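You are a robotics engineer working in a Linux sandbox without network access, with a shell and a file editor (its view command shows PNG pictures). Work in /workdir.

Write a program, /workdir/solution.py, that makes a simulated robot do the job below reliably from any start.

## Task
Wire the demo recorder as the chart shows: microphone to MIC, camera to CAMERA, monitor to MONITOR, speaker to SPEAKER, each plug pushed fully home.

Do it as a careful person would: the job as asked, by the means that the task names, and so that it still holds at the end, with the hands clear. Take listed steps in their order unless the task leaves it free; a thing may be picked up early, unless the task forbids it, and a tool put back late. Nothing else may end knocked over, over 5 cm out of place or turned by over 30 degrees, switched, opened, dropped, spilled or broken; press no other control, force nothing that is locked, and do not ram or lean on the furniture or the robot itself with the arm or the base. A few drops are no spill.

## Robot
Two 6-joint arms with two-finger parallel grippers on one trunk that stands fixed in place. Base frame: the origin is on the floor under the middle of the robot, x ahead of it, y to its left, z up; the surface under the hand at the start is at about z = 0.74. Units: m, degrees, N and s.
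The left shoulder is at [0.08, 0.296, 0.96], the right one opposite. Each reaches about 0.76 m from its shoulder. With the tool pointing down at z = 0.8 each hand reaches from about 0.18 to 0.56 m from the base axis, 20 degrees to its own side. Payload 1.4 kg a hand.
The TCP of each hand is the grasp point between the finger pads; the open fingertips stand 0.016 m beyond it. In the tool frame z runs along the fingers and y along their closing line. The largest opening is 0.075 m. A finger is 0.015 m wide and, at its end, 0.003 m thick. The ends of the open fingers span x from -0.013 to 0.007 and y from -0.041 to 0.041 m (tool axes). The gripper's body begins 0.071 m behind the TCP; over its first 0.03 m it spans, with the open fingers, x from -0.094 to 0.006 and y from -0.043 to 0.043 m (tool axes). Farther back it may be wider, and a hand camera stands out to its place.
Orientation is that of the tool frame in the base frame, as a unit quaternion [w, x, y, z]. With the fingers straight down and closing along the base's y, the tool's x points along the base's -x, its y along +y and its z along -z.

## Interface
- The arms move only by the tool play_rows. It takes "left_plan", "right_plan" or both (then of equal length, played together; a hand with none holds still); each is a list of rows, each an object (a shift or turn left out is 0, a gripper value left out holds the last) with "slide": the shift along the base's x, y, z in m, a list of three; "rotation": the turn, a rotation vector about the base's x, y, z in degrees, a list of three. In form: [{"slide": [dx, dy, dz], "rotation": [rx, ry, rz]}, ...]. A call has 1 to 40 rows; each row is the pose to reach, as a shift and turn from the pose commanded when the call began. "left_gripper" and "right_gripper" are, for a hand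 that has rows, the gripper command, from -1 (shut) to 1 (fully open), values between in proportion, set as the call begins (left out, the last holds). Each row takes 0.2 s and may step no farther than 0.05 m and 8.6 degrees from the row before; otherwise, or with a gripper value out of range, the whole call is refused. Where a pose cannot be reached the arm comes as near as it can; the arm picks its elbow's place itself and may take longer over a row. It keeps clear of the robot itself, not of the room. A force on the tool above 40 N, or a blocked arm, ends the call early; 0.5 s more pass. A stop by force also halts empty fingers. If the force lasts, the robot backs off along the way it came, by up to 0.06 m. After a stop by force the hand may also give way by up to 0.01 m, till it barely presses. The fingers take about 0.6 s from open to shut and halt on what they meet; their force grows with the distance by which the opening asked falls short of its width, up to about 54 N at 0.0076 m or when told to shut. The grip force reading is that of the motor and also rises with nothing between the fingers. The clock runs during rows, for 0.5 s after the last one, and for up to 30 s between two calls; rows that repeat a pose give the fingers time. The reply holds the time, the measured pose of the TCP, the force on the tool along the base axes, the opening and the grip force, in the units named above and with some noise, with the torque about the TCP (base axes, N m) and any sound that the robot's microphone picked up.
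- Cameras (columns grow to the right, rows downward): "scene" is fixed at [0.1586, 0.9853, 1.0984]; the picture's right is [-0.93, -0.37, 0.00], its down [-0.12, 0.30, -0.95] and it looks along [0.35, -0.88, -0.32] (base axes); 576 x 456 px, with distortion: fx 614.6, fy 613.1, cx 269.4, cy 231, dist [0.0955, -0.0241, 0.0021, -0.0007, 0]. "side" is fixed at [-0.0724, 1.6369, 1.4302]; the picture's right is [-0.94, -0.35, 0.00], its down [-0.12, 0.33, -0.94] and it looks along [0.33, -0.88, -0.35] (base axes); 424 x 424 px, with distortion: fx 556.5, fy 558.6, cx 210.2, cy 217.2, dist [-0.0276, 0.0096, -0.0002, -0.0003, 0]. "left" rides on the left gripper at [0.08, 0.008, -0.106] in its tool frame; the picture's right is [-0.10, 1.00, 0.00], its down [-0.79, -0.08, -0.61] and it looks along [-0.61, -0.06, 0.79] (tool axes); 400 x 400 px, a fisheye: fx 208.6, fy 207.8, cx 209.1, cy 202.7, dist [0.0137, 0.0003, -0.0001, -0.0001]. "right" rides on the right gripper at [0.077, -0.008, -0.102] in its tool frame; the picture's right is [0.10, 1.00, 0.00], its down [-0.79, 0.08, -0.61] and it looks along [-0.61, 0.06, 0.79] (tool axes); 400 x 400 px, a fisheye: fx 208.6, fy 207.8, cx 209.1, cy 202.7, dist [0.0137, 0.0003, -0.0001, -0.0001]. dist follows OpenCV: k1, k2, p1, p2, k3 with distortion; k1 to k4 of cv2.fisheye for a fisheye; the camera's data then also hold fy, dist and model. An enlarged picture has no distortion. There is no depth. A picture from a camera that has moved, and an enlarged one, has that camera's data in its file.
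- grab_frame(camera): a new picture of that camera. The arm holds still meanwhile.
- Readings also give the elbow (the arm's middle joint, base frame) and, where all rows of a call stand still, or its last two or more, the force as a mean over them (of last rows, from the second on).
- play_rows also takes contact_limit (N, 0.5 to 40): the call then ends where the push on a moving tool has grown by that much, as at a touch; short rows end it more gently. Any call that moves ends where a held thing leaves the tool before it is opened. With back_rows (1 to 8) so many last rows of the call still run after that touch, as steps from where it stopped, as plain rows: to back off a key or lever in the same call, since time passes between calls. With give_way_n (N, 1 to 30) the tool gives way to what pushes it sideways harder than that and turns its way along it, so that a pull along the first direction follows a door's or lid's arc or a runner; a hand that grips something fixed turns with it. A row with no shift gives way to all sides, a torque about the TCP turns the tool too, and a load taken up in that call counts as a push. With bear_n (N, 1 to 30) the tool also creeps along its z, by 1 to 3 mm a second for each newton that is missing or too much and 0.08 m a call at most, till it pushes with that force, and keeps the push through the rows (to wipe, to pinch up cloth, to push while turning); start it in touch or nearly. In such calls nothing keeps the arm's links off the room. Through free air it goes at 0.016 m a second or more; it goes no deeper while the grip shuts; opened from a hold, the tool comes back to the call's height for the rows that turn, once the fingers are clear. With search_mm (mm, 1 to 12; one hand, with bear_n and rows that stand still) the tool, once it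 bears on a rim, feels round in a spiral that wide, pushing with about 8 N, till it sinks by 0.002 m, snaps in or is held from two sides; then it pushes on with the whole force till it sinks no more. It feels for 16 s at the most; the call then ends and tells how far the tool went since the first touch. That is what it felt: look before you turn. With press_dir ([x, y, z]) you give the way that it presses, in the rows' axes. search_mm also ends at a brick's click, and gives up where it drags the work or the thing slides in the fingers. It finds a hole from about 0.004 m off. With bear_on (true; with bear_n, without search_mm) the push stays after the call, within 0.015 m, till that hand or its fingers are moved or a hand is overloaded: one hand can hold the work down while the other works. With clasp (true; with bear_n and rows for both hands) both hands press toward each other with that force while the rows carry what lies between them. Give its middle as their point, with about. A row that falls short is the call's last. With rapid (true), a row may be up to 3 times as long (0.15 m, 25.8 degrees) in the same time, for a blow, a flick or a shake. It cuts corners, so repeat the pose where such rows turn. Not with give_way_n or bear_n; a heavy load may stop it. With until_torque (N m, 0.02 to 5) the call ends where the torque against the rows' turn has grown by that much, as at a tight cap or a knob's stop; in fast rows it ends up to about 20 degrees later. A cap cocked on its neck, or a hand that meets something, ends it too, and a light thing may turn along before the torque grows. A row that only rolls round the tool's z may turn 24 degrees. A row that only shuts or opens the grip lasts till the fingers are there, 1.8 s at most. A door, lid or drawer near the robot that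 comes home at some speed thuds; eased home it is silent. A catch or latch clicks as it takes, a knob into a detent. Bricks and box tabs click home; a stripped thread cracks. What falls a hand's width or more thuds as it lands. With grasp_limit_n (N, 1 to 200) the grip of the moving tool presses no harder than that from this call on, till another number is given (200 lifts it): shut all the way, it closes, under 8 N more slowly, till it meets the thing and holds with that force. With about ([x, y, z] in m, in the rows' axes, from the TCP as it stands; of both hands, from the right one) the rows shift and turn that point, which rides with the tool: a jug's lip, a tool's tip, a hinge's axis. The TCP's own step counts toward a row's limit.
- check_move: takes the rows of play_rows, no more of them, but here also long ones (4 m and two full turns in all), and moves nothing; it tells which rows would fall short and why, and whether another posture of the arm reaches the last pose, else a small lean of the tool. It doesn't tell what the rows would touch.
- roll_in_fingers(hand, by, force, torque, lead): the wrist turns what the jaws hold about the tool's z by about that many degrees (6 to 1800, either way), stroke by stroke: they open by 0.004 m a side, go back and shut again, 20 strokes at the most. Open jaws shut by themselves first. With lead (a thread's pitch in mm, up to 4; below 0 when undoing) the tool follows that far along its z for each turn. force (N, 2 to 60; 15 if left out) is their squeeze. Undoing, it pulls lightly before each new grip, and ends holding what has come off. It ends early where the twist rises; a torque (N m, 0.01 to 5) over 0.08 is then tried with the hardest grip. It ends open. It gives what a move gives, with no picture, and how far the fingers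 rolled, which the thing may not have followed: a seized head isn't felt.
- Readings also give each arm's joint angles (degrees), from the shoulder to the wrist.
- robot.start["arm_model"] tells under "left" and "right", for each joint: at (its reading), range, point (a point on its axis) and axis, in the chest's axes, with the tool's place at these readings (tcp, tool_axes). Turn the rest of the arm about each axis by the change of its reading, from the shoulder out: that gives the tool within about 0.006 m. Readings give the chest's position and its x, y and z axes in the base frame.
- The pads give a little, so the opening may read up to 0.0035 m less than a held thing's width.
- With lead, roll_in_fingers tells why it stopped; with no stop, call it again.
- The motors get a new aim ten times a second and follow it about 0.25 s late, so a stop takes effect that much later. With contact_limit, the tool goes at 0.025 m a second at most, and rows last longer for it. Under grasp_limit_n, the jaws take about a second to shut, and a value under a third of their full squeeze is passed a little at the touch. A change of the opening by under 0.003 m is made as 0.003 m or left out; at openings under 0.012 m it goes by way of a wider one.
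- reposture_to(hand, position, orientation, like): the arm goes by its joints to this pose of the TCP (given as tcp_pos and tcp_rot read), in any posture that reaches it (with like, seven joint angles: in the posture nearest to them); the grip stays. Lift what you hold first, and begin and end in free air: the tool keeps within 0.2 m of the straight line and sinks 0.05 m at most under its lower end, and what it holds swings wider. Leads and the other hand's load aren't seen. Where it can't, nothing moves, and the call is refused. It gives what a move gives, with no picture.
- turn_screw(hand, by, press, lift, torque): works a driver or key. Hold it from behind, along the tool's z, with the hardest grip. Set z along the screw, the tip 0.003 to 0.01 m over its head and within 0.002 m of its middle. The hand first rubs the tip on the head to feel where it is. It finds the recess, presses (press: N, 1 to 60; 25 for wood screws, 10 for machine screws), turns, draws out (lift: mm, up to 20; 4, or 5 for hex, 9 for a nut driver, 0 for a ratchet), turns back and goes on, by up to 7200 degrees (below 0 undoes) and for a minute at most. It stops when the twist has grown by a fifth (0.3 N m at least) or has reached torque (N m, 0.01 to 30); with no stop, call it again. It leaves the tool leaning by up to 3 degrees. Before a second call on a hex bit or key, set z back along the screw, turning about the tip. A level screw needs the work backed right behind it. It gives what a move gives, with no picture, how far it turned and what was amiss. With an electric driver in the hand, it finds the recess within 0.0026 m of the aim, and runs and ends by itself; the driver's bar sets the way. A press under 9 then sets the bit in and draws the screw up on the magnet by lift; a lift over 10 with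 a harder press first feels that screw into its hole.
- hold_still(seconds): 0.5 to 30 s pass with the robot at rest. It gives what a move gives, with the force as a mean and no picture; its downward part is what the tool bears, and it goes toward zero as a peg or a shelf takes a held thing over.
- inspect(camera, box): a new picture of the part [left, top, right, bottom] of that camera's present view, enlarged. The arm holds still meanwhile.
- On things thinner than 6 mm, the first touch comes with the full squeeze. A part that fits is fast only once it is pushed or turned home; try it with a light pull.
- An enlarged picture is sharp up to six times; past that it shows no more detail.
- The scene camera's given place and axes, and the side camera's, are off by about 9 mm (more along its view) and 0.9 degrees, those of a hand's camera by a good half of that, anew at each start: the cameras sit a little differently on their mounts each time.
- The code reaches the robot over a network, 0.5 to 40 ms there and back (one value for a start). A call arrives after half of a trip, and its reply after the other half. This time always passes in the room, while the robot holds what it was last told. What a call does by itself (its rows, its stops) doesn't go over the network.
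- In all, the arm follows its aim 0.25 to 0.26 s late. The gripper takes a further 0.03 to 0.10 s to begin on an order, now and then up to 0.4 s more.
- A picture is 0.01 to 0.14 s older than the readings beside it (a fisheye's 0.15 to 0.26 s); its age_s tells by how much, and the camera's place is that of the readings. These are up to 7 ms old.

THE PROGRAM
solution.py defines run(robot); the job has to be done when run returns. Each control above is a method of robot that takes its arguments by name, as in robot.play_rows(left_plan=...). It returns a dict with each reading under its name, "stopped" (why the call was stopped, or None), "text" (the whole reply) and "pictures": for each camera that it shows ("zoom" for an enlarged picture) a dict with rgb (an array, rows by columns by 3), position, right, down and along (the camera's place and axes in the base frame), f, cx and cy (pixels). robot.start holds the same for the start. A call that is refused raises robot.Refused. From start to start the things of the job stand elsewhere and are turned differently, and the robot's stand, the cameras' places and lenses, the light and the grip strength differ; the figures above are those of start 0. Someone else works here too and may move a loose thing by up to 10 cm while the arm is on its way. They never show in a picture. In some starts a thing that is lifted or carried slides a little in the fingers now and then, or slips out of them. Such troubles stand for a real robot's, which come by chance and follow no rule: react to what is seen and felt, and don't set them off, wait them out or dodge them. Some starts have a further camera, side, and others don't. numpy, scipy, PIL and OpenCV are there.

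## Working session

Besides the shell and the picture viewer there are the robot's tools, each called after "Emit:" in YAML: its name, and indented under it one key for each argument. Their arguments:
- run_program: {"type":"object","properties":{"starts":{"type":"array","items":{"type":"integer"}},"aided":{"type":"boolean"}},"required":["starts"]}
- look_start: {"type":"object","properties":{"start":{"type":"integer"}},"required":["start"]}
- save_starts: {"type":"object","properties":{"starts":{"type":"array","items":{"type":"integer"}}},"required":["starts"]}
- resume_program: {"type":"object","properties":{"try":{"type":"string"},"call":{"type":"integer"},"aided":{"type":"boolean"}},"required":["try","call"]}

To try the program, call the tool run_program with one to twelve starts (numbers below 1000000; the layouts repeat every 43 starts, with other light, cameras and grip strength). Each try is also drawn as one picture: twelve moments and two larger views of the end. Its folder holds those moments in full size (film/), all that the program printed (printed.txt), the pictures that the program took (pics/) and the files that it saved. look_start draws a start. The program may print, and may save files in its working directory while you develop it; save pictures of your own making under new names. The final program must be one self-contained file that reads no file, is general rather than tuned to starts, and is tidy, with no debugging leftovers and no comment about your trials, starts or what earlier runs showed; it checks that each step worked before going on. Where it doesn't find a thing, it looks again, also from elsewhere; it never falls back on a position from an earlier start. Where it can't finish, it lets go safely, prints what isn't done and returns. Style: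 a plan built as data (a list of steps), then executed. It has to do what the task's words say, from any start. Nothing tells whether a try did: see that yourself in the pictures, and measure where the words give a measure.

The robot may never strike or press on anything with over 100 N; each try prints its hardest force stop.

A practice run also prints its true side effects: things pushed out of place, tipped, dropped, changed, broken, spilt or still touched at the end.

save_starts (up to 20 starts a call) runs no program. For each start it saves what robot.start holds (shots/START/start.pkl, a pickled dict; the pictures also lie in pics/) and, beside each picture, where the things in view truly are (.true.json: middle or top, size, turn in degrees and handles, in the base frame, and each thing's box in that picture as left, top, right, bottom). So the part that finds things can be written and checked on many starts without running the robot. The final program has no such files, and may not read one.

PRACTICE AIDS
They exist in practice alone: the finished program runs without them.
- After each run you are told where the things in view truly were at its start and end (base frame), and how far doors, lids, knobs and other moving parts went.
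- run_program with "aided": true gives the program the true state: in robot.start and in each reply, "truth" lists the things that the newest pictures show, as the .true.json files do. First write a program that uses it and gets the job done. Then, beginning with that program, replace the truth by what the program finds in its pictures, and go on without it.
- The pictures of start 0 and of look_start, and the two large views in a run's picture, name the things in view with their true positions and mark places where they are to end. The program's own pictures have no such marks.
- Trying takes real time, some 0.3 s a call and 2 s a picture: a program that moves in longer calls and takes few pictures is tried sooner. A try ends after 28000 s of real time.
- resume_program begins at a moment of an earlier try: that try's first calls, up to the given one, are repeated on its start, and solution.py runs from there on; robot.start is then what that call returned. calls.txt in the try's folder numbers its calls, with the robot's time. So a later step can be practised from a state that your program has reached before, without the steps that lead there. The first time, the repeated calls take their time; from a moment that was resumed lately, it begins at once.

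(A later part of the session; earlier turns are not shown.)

```bash
cd /workdir && wc -l src/*.py dev/*.py && cat src/a_geometry.py src/c_arm.py
```

```text
   199 src/a_geometry.py
   152 src/b_panels.py
   348 src/c_arm.py
   143 src/d_plugs.py
   432 src/e_job.py
    12 src/z_run.py
     1 dev/_resume.py
    70 dev/base.py
    32 dev/common.py
    25 dev/e1.py
    52 dev/e2.py
    25 dev/e3.py
    29 dev/e4.py
    34 dev/e5.py
    18 dev/err1.py
    30 dev/err2.py
    17 dev/err3.py
    40 dev/harness.py
    22 dev/k.py
  1274 dev/lib.py
    10 dev/map1.py
    60 dev/map2.py
    28 dev/map3.py
    57 dev/map4.py
    21 dev/map5.py
    27 dev/map6.py
    89 dev/panel.py
    17 dev/replay.py
    12 dev/t_blk.py
    13 dev/t_box.py
     9 dev/t_find.py
    15 dev/t_half.py
    11 dev/t_load.py
    15 dev/t_meas.py
    19 dev/t_meas2.py
    11 dev/t_pin.py
    11 dev/t_plug.py
    17 dev/t_res.py
    13 dev/t_row.py
    97 dev/trace.py
    18 dev/v.py
    28 dev/x1.py
  3553 total
"""Wires the demo recorder: four leads, eight plugs, each pushed home by the nearer arm.

All planning is done in the row frame: its origin lies on the bench under the middle of the recorder's
panel, x points into the devices, y to the left and z up. Lengths are in metres, headings in degrees.
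Each arm learns where it truly is in that frame from the lettering on the panels.
"""
import functools
import itertools
from collections import namedtuple
from contextlib import suppress

import cv2
import numpy as np
from PIL import Image, ImageDraw, ImageFont
from scipy.spatial.transform import Rotation

BENCH_HEIGHT = 0.74
SOCKET_HEIGHT = 0.04
BENCH_EDGE = -0.205
# Boxes round the devices: their cases, the microphone, camera, monitor and speaker on them, and the chart behind.
FIXTURES = [((0, 0.125), (-0.298, 0.293), (0, 0.069)), ((0.032, 0.11), (0.238, 0.272), (0, 0.25)),
            ((0.042, 0.12), (0.14, 0.192), (0, 0.18)), ((0.055, 0.125), (-0.295, -0.115), (0, 0.15)),
            ((0.15, 0.35), (-0.25, 0.25), (0, 0.28))]
DEG = np.pi / 180


class Trouble(Exception):
    """A step did not work out."""


# ---------------------------------------------------------------- geometry

def pose(position=(0, 0, 0), turn=(0, 0, 0)):
    """Rigid transform from a position and a rotation vector or matrix."""
    result = np.eye(4)
    turn = np.asarray(turn, float)
    result[:3, :3] = turn if turn.ndim == 2 else cv2.Rodrigues(turn)[0]
    result[:3, 3] = position
    return result


def inverse(frame):
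    return pose(-frame[:3, 3] @ frame[:3, :3], frame[:3, :3].T)


def apply(frame, points):
    return np.asarray(points) @ frame[:3, :3].T + frame[:3, 3]


def gap(goal, now):
    """Shift and rotation vector that lead from one pose to another, in their common axes."""
    return np.r_[goal[:3, 3] - now[:3, 3], Rotation.from_matrix(goal[:3, :3] @ now[:3, :3].T).as_rotvec()]


def level(x, y, z, heading):
    return pose((x, y, z), (0, 0, heading * DEG))


def heading_of(frame):
    return np.arctan2(frame[1, 0], frame[0, 0]) / DEG


def wrap(degrees):
    return (degrees + 180) % 360 - 180


def unit(vectors):
    return vectors / np.linalg.norm(vectors, axis=-1, keepdims=True)


def corners(xs, ys, zs):
    return np.array([(x, y, z) for x in xs for y in ys for z in zs], float)


def distance_to(boxes, points):
    """Least distance from the points to the boxes, below zero inside one."""
    boxes = np.asarray(boxes)
    outside = np.maximum(boxes[..., 0] - points[:, None], points[:, None] - boxes[..., 1])
    return (np.linalg.norm(np.maximum(outside, 0), axis=2) + np.minimum(outside.max(2), 0)).min()


def fit(residual, prior, covariance, start=None, outlier=3.0, rounds=8):
    """Robust Gauss-Newton fit of whitened residuals under a Gaussian prior: estimate and its covariance."""
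    root = np.linalg.cholesky(covariance)
    now = np.zeros(len(prior)) if start is None else np.linalg.solve(root, start - prior)
    for turn in range(rounds):
        error = residual(prior + root @ now)
        slope = np.array([residual(prior + root @ now + 1e-3 * column) - error for column in root.T]).T / 1e-3
        weight = 1 / (1 + (error / max(outlier, 2.5 * np.median(np.abs(error)))) ** 2)
        normal = slope.T @ (weight[:, None] * slope) + np.eye(len(prior))
        step = np.linalg.solve(normal, slope.T @ (weight * error) + now)
        now -= step
        if step @ normal @ step < 0.02:
            break
    return prior + root @ now, root @ np.linalg.inv(normal) @ root.T


class View:
    """A picture with its lens; `read` is the camera's pose as reported, `frame` the best known one."""

    def __init__(self, picture):
        self.rgb = np.asarray(picture["rgb"], np.float32)
        left, _, right = np.linalg.svd(np.array([picture["right"], picture["down"], picture["along"]], float).T)
        self.read = self.frame = pose(picture["position"], left @ right)
        self.focal = np.array([picture["f"], picture.get("fy", picture["f"])])
        self.centre = np.array([picture["cx"], picture["cy"]]) - 0.5
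        self.size = np.array(self.rgb.shape[1::-1])
        self.model = picture.get("model")
        self.dist = picture.get("dist")

    def local(self, points):
        return (np.asarray(points) - self.frame[:3, 3]) @ self.frame[:3, :3]

    def pixels(self, local):
        k = self.dist
        if self.model == "fisheye":
            radius = np.hypot(local[..., 0], local[..., 1]) + 1e-12
            angle = np.arctan2(radius, local[..., 2])
            bent = angle * np.polyval([k[3], k[2], k[1], k[0], 1], np.minimum(angle, 1.6) ** 2)
            flat = local[..., :2] * (bent / radius)[..., None]
        else:
            flat = local[..., :2] / np.maximum(local[..., 2:], 1e-4)
            if self.model:
                flat = flat * np.polyval([k[4], k[1], k[0], 1], np.minimum((flat ** 2).sum(-1), 1))[..., None]
        return flat * self.focal + self.centre

    def project(self, points):
        return self.pixels(self.local(points))

    def sees(self, points, margin=3):
        pixels = self.project(points)
        inside = ((pixels > margin) & (pixels < self.size - 1 - margin)).all(-1)
        if self.model == "fisheye":
            inside &= np.linalg.norm(pixels - self.size / 2, axis=-1) < 0.52 * self.size[0]
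        return inside

    def sample(self, points, image=None):
        pixels = np.float32(self.project(points))
        return cv2.remap(self.rgb if image is None else image, pixels[..., 0], pixels[..., 1], cv2.INTER_LINEAR)

    def cover(self, solids):
        """Mask of the pixels that these convex solids (arrays of corner points) cover."""
        mask = np.zeros(self.rgb.shape[:2], np.uint8)
        for solid in solids:
            local = self.local(solid)
            if self.model != "fisheye":
                local = local[local[:, 2] > 0.005]
            if len(local) > 2:
                outline = cv2.convexHull(np.int32(np.clip(self.pixels(local), -3000, 3000) * 8))
                cv2.fillConvexPoly(mask, outline, 1, shift=3)
        return mask > 0


class Chain:
    """Kinematics of one arm as its motors see it; joint angles in radians."""

    def __init__(self, model, chest):
        self.used = [k for k, axis in enumerate(model["axis"]) if np.any(axis)]
        self.rest = np.array(model["at"])[self.used] * DEG
        self.limits = np.array(model["range"])[self.used] * DEG
        self.points = apply(chest, model["point"])[self.used]
        self.axes = unit(np.array(model["axis"])[self.used]) @ chest[:3, :3].T
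        left, _, right = np.linalg.svd(np.array(model["tool_axes"]).T)
        self.tool = chest @ pose(model["tcp"], left @ right)

    def forward(self, joints):
        """Pose of the tool, and a point on each joint's axis with its direction."""
        frame, points, axes = np.eye(4), [], []
        for point, axis, angle in zip(self.points, self.axes, joints - self.rest):
            points.append(frame[:3, :3] @ point + frame[:3, 3])
            axes.append(frame[:3, :3] @ axis)
            turn = cv2.Rodrigues(axis * angle)[0]
            frame = frame @ pose(point - turn @ point, turn)
        return frame @ self.tool, np.array(points), np.array(axes)

    def solve(self, goal, joints):
        """Joint angles nearest to the goal, and by how much (m) they miss it."""
        for _ in range(40):
            tool, points, axes = self.forward(joints)
            error = gap(goal, tool) * [1, 1, 1, 0.2, 0.2, 0.2]
            if np.linalg.norm(error) < 2e-5:
                break
            slope = np.vstack([np.cross(axes, tool[:3, 3] - points).T, 0.2 * axes.T])
            step = np.linalg.solve(slope.T @ slope + (2e-5 + error @ error) * np.eye(6), slope.T @ error)
            moved = np.clip(joints + step / max(1, np.abs(step).max() / 0.4), *self.limits.T)
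            if np.abs(moved - joints).max() < 2e-5:
                break
            joints = moved
        return joints, np.linalg.norm(error)

    def load(self, joints):
        """Rough torque of gravity on each joint."""
        tool, points, axes = self.forward(joints)
        masses = ((1, points[1:3].mean(0), 1.2), (2, points[2:4].mean(0), 1.0), (3, points[4], 0.4),
                  (4, points[5], 0.35), (5, apply(tool, (-0.035, 0, -0.1)), 0.7))
        torque = np.zeros(6)
        for last, place, mass in masses:
            torque[:last + 1] += 9.81 * mass * np.cross(place - points, axes)[:last + 1, 2]
        return torque


# ---------------------------------------------------------------- an arm, its camera and its calibration

FULL_OPENING = 0.075
TILT = 32
# The grip frame sits where the fingertips hold a plug, x along the plug; the tool leans forward over it.
TOOL_IN_GRIP = pose(turn=(0, -TILT * DEG, 0)) @ pose(turn=np.diag([-1.0, 1, -1])) @ pose((0, 0, -0.012))
GRIP_IN_TOOL = inverse(TOOL_IN_GRIP)
FRICTION = np.array([0.4, 0.8, 0.9, 0.7, 0.7, 0.6]) * DEG
STIFFNESS = np.array([80, 80, 80, 10, 10, 10])
STAND_TOP = ((-0.3, 0.155), (-0.425, 0.425), (0, 0.83))
FINGERTIP = np.array([0.005, 0.0015, 0.016])

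# Calibration: stand (shift, turn), joint offsets, joint sag, camera mount (shift, turn), play (shift, turn).
STAND, OFFSETS, SAG, MOUNT, PLAY = (slice(k, k + 6) for k in range(0, 30, 6))
CALIBRATION_MEAN = np.r_[np.zeros(12), np.array([0, 0.04, 0.04, 0.6, 0.3, 0]) * DEG, np.zeros(12)]
CALIBRATION_SPREAD = np.r_[0.03, 0.03, 0.008, np.array([1.0, 1.2, 4]) * DEG,
                           np.array([0.1, 1.5, 1.5, 2.5, 2.5, 2.5]) * DEG,
< truncated lines 286-323 >
...oject(tip + 0.01 * tool[:3, 2]) - view.project(tip))
    image = cv2.GaussianBlur(view.rgb, (0, 0), 1.2)
    reach = np.dstack(np.meshgrid(*map(np.arange, view.size))) @ outward
    bench = np.median(image[reach > np.percentile(reach, 70), 0])
    dark = cv2.morphologyEx(np.uint8(image[..., 0] < 0.62 * bench), cv2.MORPH_OPEN, np.ones((3, 3)))
    count, labels = cv2.connectedComponents(dark)
    sizes = np.bincount(labels[reach < np.percentile(reach, 25)], minlength=count)[1:]
    if not sizes.size or not 0.03 < (labels == 1 + sizes.argmax()).mean() < 0.6:
        return None
    finger = labels == 1 + sizes.argmax()
    millimetre = view.focal[0] * 0.001 / view.local(tip)[2]
    end = reach[finger].max()
    nose = np.argwhere(finger & (reach > end - 1.5 * millimetre))[:, ::-1]
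    if nose.min() < 3 or nose.max() > view.size[0] - 4 or np.ptp(nose[:, 0]) > 7 * millimetre:
        return None
    middle = nose.mean(0)
    return middle + outward * (end - middle @ outward)


class Arm:
    """One arm: where it truly is in the row frame, how to get it somewhere, and what its camera sees."""

    def __init__(self, robot, readings, name, obstacles):
        self.robot, self.readings, self.name, self.obstacles = robot, readings, name, obstacles
        self.side = 1 if name == "left" else -1
        self.chain = Chain(readings["arm_model"][name],
                           pose(readings["chest position"], np.array(readings["chest axes"]).T))
        self.row = np.eye(4)
        self.state, self.covariance = CALIBRATION_MEAN.copy(), np.diag(CALIBRATION_SPREAD ** 2)
        self.camera = inverse(self.tool_read) @ View(readings["pictures"][name]).read
        self.aim, self.lead, self.sag = self.joints, np.zeros(6), np.zeros(6)
        self.heard_snap = False

    # -- readings

    def reading(self, what):
        return np.array(self.readings[f"{self.name}_{what}"], float)

    @property
    def opening(self):
        return float(self.reading("width"))

    @property
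    def tool_read(self):
        return pose(self.reading("tcp_pos"), Rotation.from_quat(np.roll(self.reading("tcp_rot"), -1)).as_matrix())

    @property
    def joints(self):
        return self.chain.solve(self.tool_read, self.reading("joint angles")[self.chain.used] * DEG)[0]

    @property
    def grip(self):
        """True pose of the grip frame."""
        return self.model(self.joints)(self.state) @ GRIP_IN_TOOL

    # -- calibration

    def model(self, joints):
        """The true pose of the tool at these joint readings, as a function of the calibration."""
        load, shoulder = self.chain.load(joints), pose(self.chain.points[0])
        before, after = inverse(self.row) @ shoulder, inverse(shoulder)

        def tool(state):
            bent = self.chain.forward(joints + state[OFFSETS] + state[SAG] * load)[0]
            return before @ pose(*state[STAND].reshape(2, 3)) @ after @ bent @ pose(*state[PLAY].reshape(2, 3))
        return tool

    def mount(self, state):
        """Pose of the camera in the tool frame."""
        return self.camera @ pose(*state[MOUNT].reshape(2, 3))

    def camera_model(self, view):
        joints = self.chain.solve(view.read @ inverse(self.camera), self.joints)[0]
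        tool = self.model(joints)
        return lambda state: tool(state) @ self.mount(state)

    def forget_play(self, before):
        """After a move the play in the joints has settled anew, the more so the longer the move was."""
        step = gap(self.tool_read, before)
        keep = np.ones(len(self.state))
        keep[PLAY] = 0.93 * np.exp(-np.linalg.norm(step[:3]) / 0.15 - np.linalg.norm(step[3:]) / 0.7)
        self.state = self.state * keep
        self.covariance = self.covariance * np.outer(keep, keep) + np.diag((1 - keep ** 2) * CALIBRATION_SPREAD ** 2)

    def register(self, views, search=0.005, least=4):
        """Refines the calibration on the lettering in pictures taken from one place; True if enough was seen."""
        camera, state = self.camera_model(views[0]), self.state.copy()
        for view in views:
            view.frame = camera(state)
        hidden = [self.hidden(view, 0.0) for view in views]
        if search > 0.008:
            state[:3] -= self.row[:3, :3] @ common_shift(views[0], search, hidden[0])[1]
        for radius in (0.007, 0.007, 0.004) if search > 0.008 else (search,):
            for view in views:
                view.frame = camera(state)
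            found = [one for view, mask in zip(views, hidden) for one in sight_marks(view, radius, mask)]
            if len(found) < least:
                break
            state, covariance = fit(lambda trial: sighting_errors(camera(trial), found).ravel(),
                                    self.state, self.covariance, state)
        agreed = (np.linalg.norm(sighting_errors(camera(state), found), axis=1) < 3).sum() if found else 0
        good = agreed >= max(least, 0.6 * len(found))
        if good:
            self.state, self.covariance = state, covariance
        for view in views:
            view.frame = camera(self.state)
        return good

    def grip_under_load(self):
        """Pose of the grip while it pushes and the arm bends, from a picture; None if too little is seen."""
        saved = self.state, self.covariance.copy()
        self.covariance[PLAY, PLAY] += np.diag(np.r_[np.full(3, 0.005), np.full(3, 1.5 * DEG)] ** 2)
        seen = self.register([self.look()], 0.015)
        grip = self.grip if seen else None
        self.state, self.covariance = saved
        return grip

    def calibrate_fingertips(self):
        """Refines the camera's mount on the two open fingertips; True if both were seen where they can be."""
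        found = []
        for side in (1, -1):
            tip = (FINGERTIP + (0, self.opening / 2, 0)) * (1, side, 1)
            view = self.zoom(apply(self.grip @ TOOL_IN_GRIP, tip), 0.024)
            pixel = find_fingertip(view, view.frame @ inverse(self.mount(self.state)), self.opening, side)
            if pixel is None:
                return False
            found.append(Sighting(tip, unit(np.r_[(pixel - view.centre) / view.focal, 1]), 0.002))
        state, covariance = fit(lambda trial: sighting_errors(self.mount(trial), found).ravel(),
                                self.state, self.covariance, outlier=100)
        change = (state - self.state)[MOUNT]
        if change @ np.linalg.solve(self.covariance[MOUNT, MOUNT], change) > 30:
            return False
        self.state, self.covariance = state, covariance
        return True

    # -- pictures

    def placed(self, picture):
        view = View(picture)
        view.frame = self.camera_model(view)(self.state)
        return view

    def look(self):
        return self.placed(self.robot.grab_frame(camera=self.name)["pictures"][self.name])

    def zoom(self, point, radius):
        """An enlarged picture of a ball about a point."""
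        lens = View(self.readings["pictures"][self.name])
        lens.frame = self.grip @ TOOL_IN_GRIP @ self.mount(self.state)
        half = np.clip(lens.focal[0] * radius / np.linalg.norm(lens.local(point)), 24, 120)
        x, y = np.clip(lens.project(point), half + 1, lens.size - half - 1)
        box = [int(round(edge)) for edge in (x - half, y - half, x + half, y + half)]
        return self.placed(self.robot.inspect(camera=self.name, box=box)["pictures"]["zoom"])

    def hidden(self, view, margin):
        """Mask of the pixels that the hand itself covers in its own picture."""
        tool = view.frame @ inverse(self.mount(self.state))
        return view.cover(apply(tool, solid) for solid in hand_solids(self.opening, margin))

    # -- motion

    def joints_for(self, grip, near=None):
        """Joint readings at which the grip truly has this pose, and by how much (m) they miss it."""
        joints = self.joints if near is None else near
        for _ in range(2):
            error = inverse(self.model(joints)(self.state) @ inverse(self.chain.forward(joints)[0]))
            joints, miss = self.chain.solve(error @ grip @ TOOL_IN_GRIP, joints)
        return joints, miss

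    def command(self, call, **arguments):
        before = self.tool_read
        reply = call(**arguments)
        self.readings.update({key: value for key, value in reply.items() if key != "pictures"})
        self.forget_play(before)
        return reply

    def play(self, rows, opening=None, **options):
        if opening is not None:
            options[f"{self.name}_gripper"] = float(np.clip(2 * opening / FULL_OPENING - 1, -1, 1))
        plan = [{"slide": row[:3].tolist(), "rotation": (row[3:] / DEG).tolist()} for row in rows]
        return self.command(self.robot.play_rows, **{f"{self.name}_plan": plan}, **options)

    def follow(self, targets, rest=2, **options):
        """Sends the motors through these aims (joint angles), with what the arm sags added."""
        aims = [self.chain.forward(self.aim)[0]]
        for target in targets:
            before, self.aim = self.aim, target + self.sag
            step = gap(self.chain.forward(self.aim)[0], aims[-1])
            parts = int(max(np.linalg.norm(step[:3]) / 0.042, np.linalg.norm(step[3:]) / (7.8 * DEG))) + 1
            aims += [self.chain.forward(aim)[0] for aim in np.linspace(before, self.aim, parts + 1)[1:]]
        aims += aims[-1:] * rest
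        while len(aims) > 1:
            count = next((k for k in range(2, len(aims)) if k > 40
                          or np.linalg.norm(gap(aims[k], aims[0])[3:]) > 150 * DEG), len(aims))
            reply = self.play([gap(goal, aims[0]) for goal in aims[1:count]], **options)
            self.heard_snap |= "snap" in reply["text"]
            if reply["stopped"] or "out of reach" in reply["text"]:
                self.aim, self.lead = self.joints, np.zeros(6)
                raise Trouble(f"the {self.name} arm was stopped: {reply['stopped'] or 'out of reach'}")
            aims = aims[count - 1:]

    def led(self, path):
        """Aims for a list of joint readings: each joint is led by its friction in the way that it moves."""
        anchor, aims = self.joints, []
        for joints in path:
            moving = np.abs(joints - anchor) > 0.08 * DEG
            self.lead = np.where(moving, np.sign(joints - anchor) * FRICTION, self.lead)
            anchor = np.where(moving, joints, anchor)
            aims.append(anchor + self.lead)
        return aims

    def drive(self, path, touching=False, **options):
        """Follows a list of joint readings; where it ends in free air, it notes how much the arm sags there."""
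        self.follow(self.led(path), **options)
        if not touching and np.abs(self.joints - path[-1]).max() < 2.5 * DEG:
            self.sag = self.aim - self.lead - self.joints

    def strain(self, point, force):
        """How far the aim has to lie beyond the joints for this force (row frame) at a point of the hand."""
        _, points, axes = self.chain.forward(self.joints)
        to_read = self.tool_read @ GRIP_IN_TOOL @ inverse(self.grip)
        return np.cross(axes, apply(to_read, point) - points) @ to_read[:3, :3] @ force / STIFFNESS

    def relax(self):
        self.follow([self.joints])
        self.lead = np.zeros(6)

    def azimuth(self, point):
        """The heading from the shoulder to a point."""
        aside = np.asarray(point)[:2] - apply(inverse(self.row), self.chain.points[0])[:2]
        return np.arctan2(aside[1], aside[0]) / DEG

    def numbers(self, grip):
        """The arguments of grip_pose for a pose, with the heading that lies within the wrist's half turn."""
        heading, dip, roll = Rotation.from_matrix(grip[:3, :3]).as_euler("ZYX", degrees=True)
        ahead = self.azimuth(grip[:3, 3])
        return np.r_[grip[:3, 3], ahead + wrap(heading - ahead), -dip, roll]

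    def clearance(self, grip, opening):
        """Distance from the hand to the devices and the plugs in them."""
        return distance_to(self.obstacles, apply(grip @ TOOL_IN_GRIP, hand_points(round(opening, 3))))

    def reach(self, grip, near=None, spare=0.0):
        """Joint readings for a pose, or None if the arm can't take it with so much (m) to spare."""
        joints, miss = self.joints_for(grip, near)
        tool = self.chain.forward(joints)[0]
        camera = apply(tool, self.camera[:3, 3])
        free = min(distance_to([STAND_TOP], camera[None]) - 0.033, distance_to([STAND_TOP], tool[None, :3, 3]) - 0.055,
                   np.linalg.norm((camera - self.chain.points[0])[:2]) - 0.09,
                   0.3 * (np.minimum(joints - self.chain.limits[:, 0], self.chain.limits[:, 1] - joints).min() - DEG),
                   0.1 * (joints[2] - 20 * DEG))
        return joints if miss < 0.0005 and free > spare else None

    def route(self, goals, stride=0.024, margin=0.012):
        """Joint readings along straight lines through these poses, eased at the end; None if the way is not free."""
        stops, opening = [self.numbers(self.grip)], self.opening
        margin = min(margin, *(self.clearance(grip, opening) - 0.002 for grip in (self.grip, goals[-1])))
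        for goal in map(self.numbers, goals):
            length = max(np.linalg.norm((goal - stops[-1])[:3]), 0.27 * DEG * np.linalg.norm((goal - stops[-1])[3:]))
            stops += list(np.linspace(stops[-1], goal, int(length / stride) + 2)[1:])
        if length > 0.008:
            stops[-1:] = [stops[-2] + share * (stops[-1] - stops[-2]) for share in (0.6, 0.9, 1)]
        path = [self.joints]
        for stop in stops[1:]:
            grip = grip_pose(*stop)
            path.append(self.reach(grip, path[-1], -0.002) if self.clearance(grip, opening) > margin else None)
            if path[-1] is None:
                return None
        return path[1:]

    def go(self, *goals, stride=0.024, **options):
        path = self.route(goals, stride)
        if path is None:
            raise Trouble("the way is not free")
        self.drive(path, **options)

    def travel(self, goal, **options):
        """Goes to a pose by way of the free air over the bench."""
        start, end = self.numbers(self.grip), self.numbers(goal)
        middle = (start + end) / 2
        for height, vias in [(height, vias) for height in (0.075, 0.11, 0.16) for vias in
                             ([], [np.r_[-0.13, middle[1:4], -20, 0]], [np.r_[-0.08, middle[1:4], -10, 0]],
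                              [np.r_[-0.13, start[1:4], -20, 0], np.r_[-0.13, end[1:4], -20, 0]])]:
            stops = [np.r_[stop[:2], max(stop[2], height), stop[3:]] for stop in (start, *vias, end)]
            path = self.route([grip_pose(*stop) for stop in stops[int(start[2] >= height):]]
                              + [goal] * int(end[2] < height))
            if path is not None:
                return self.drive(path, **options)
        raise Trouble("no way leads there")

    def set_opening(self, opening, **options):
        self.play([np.zeros(6)] * 4, opening, **options)
```

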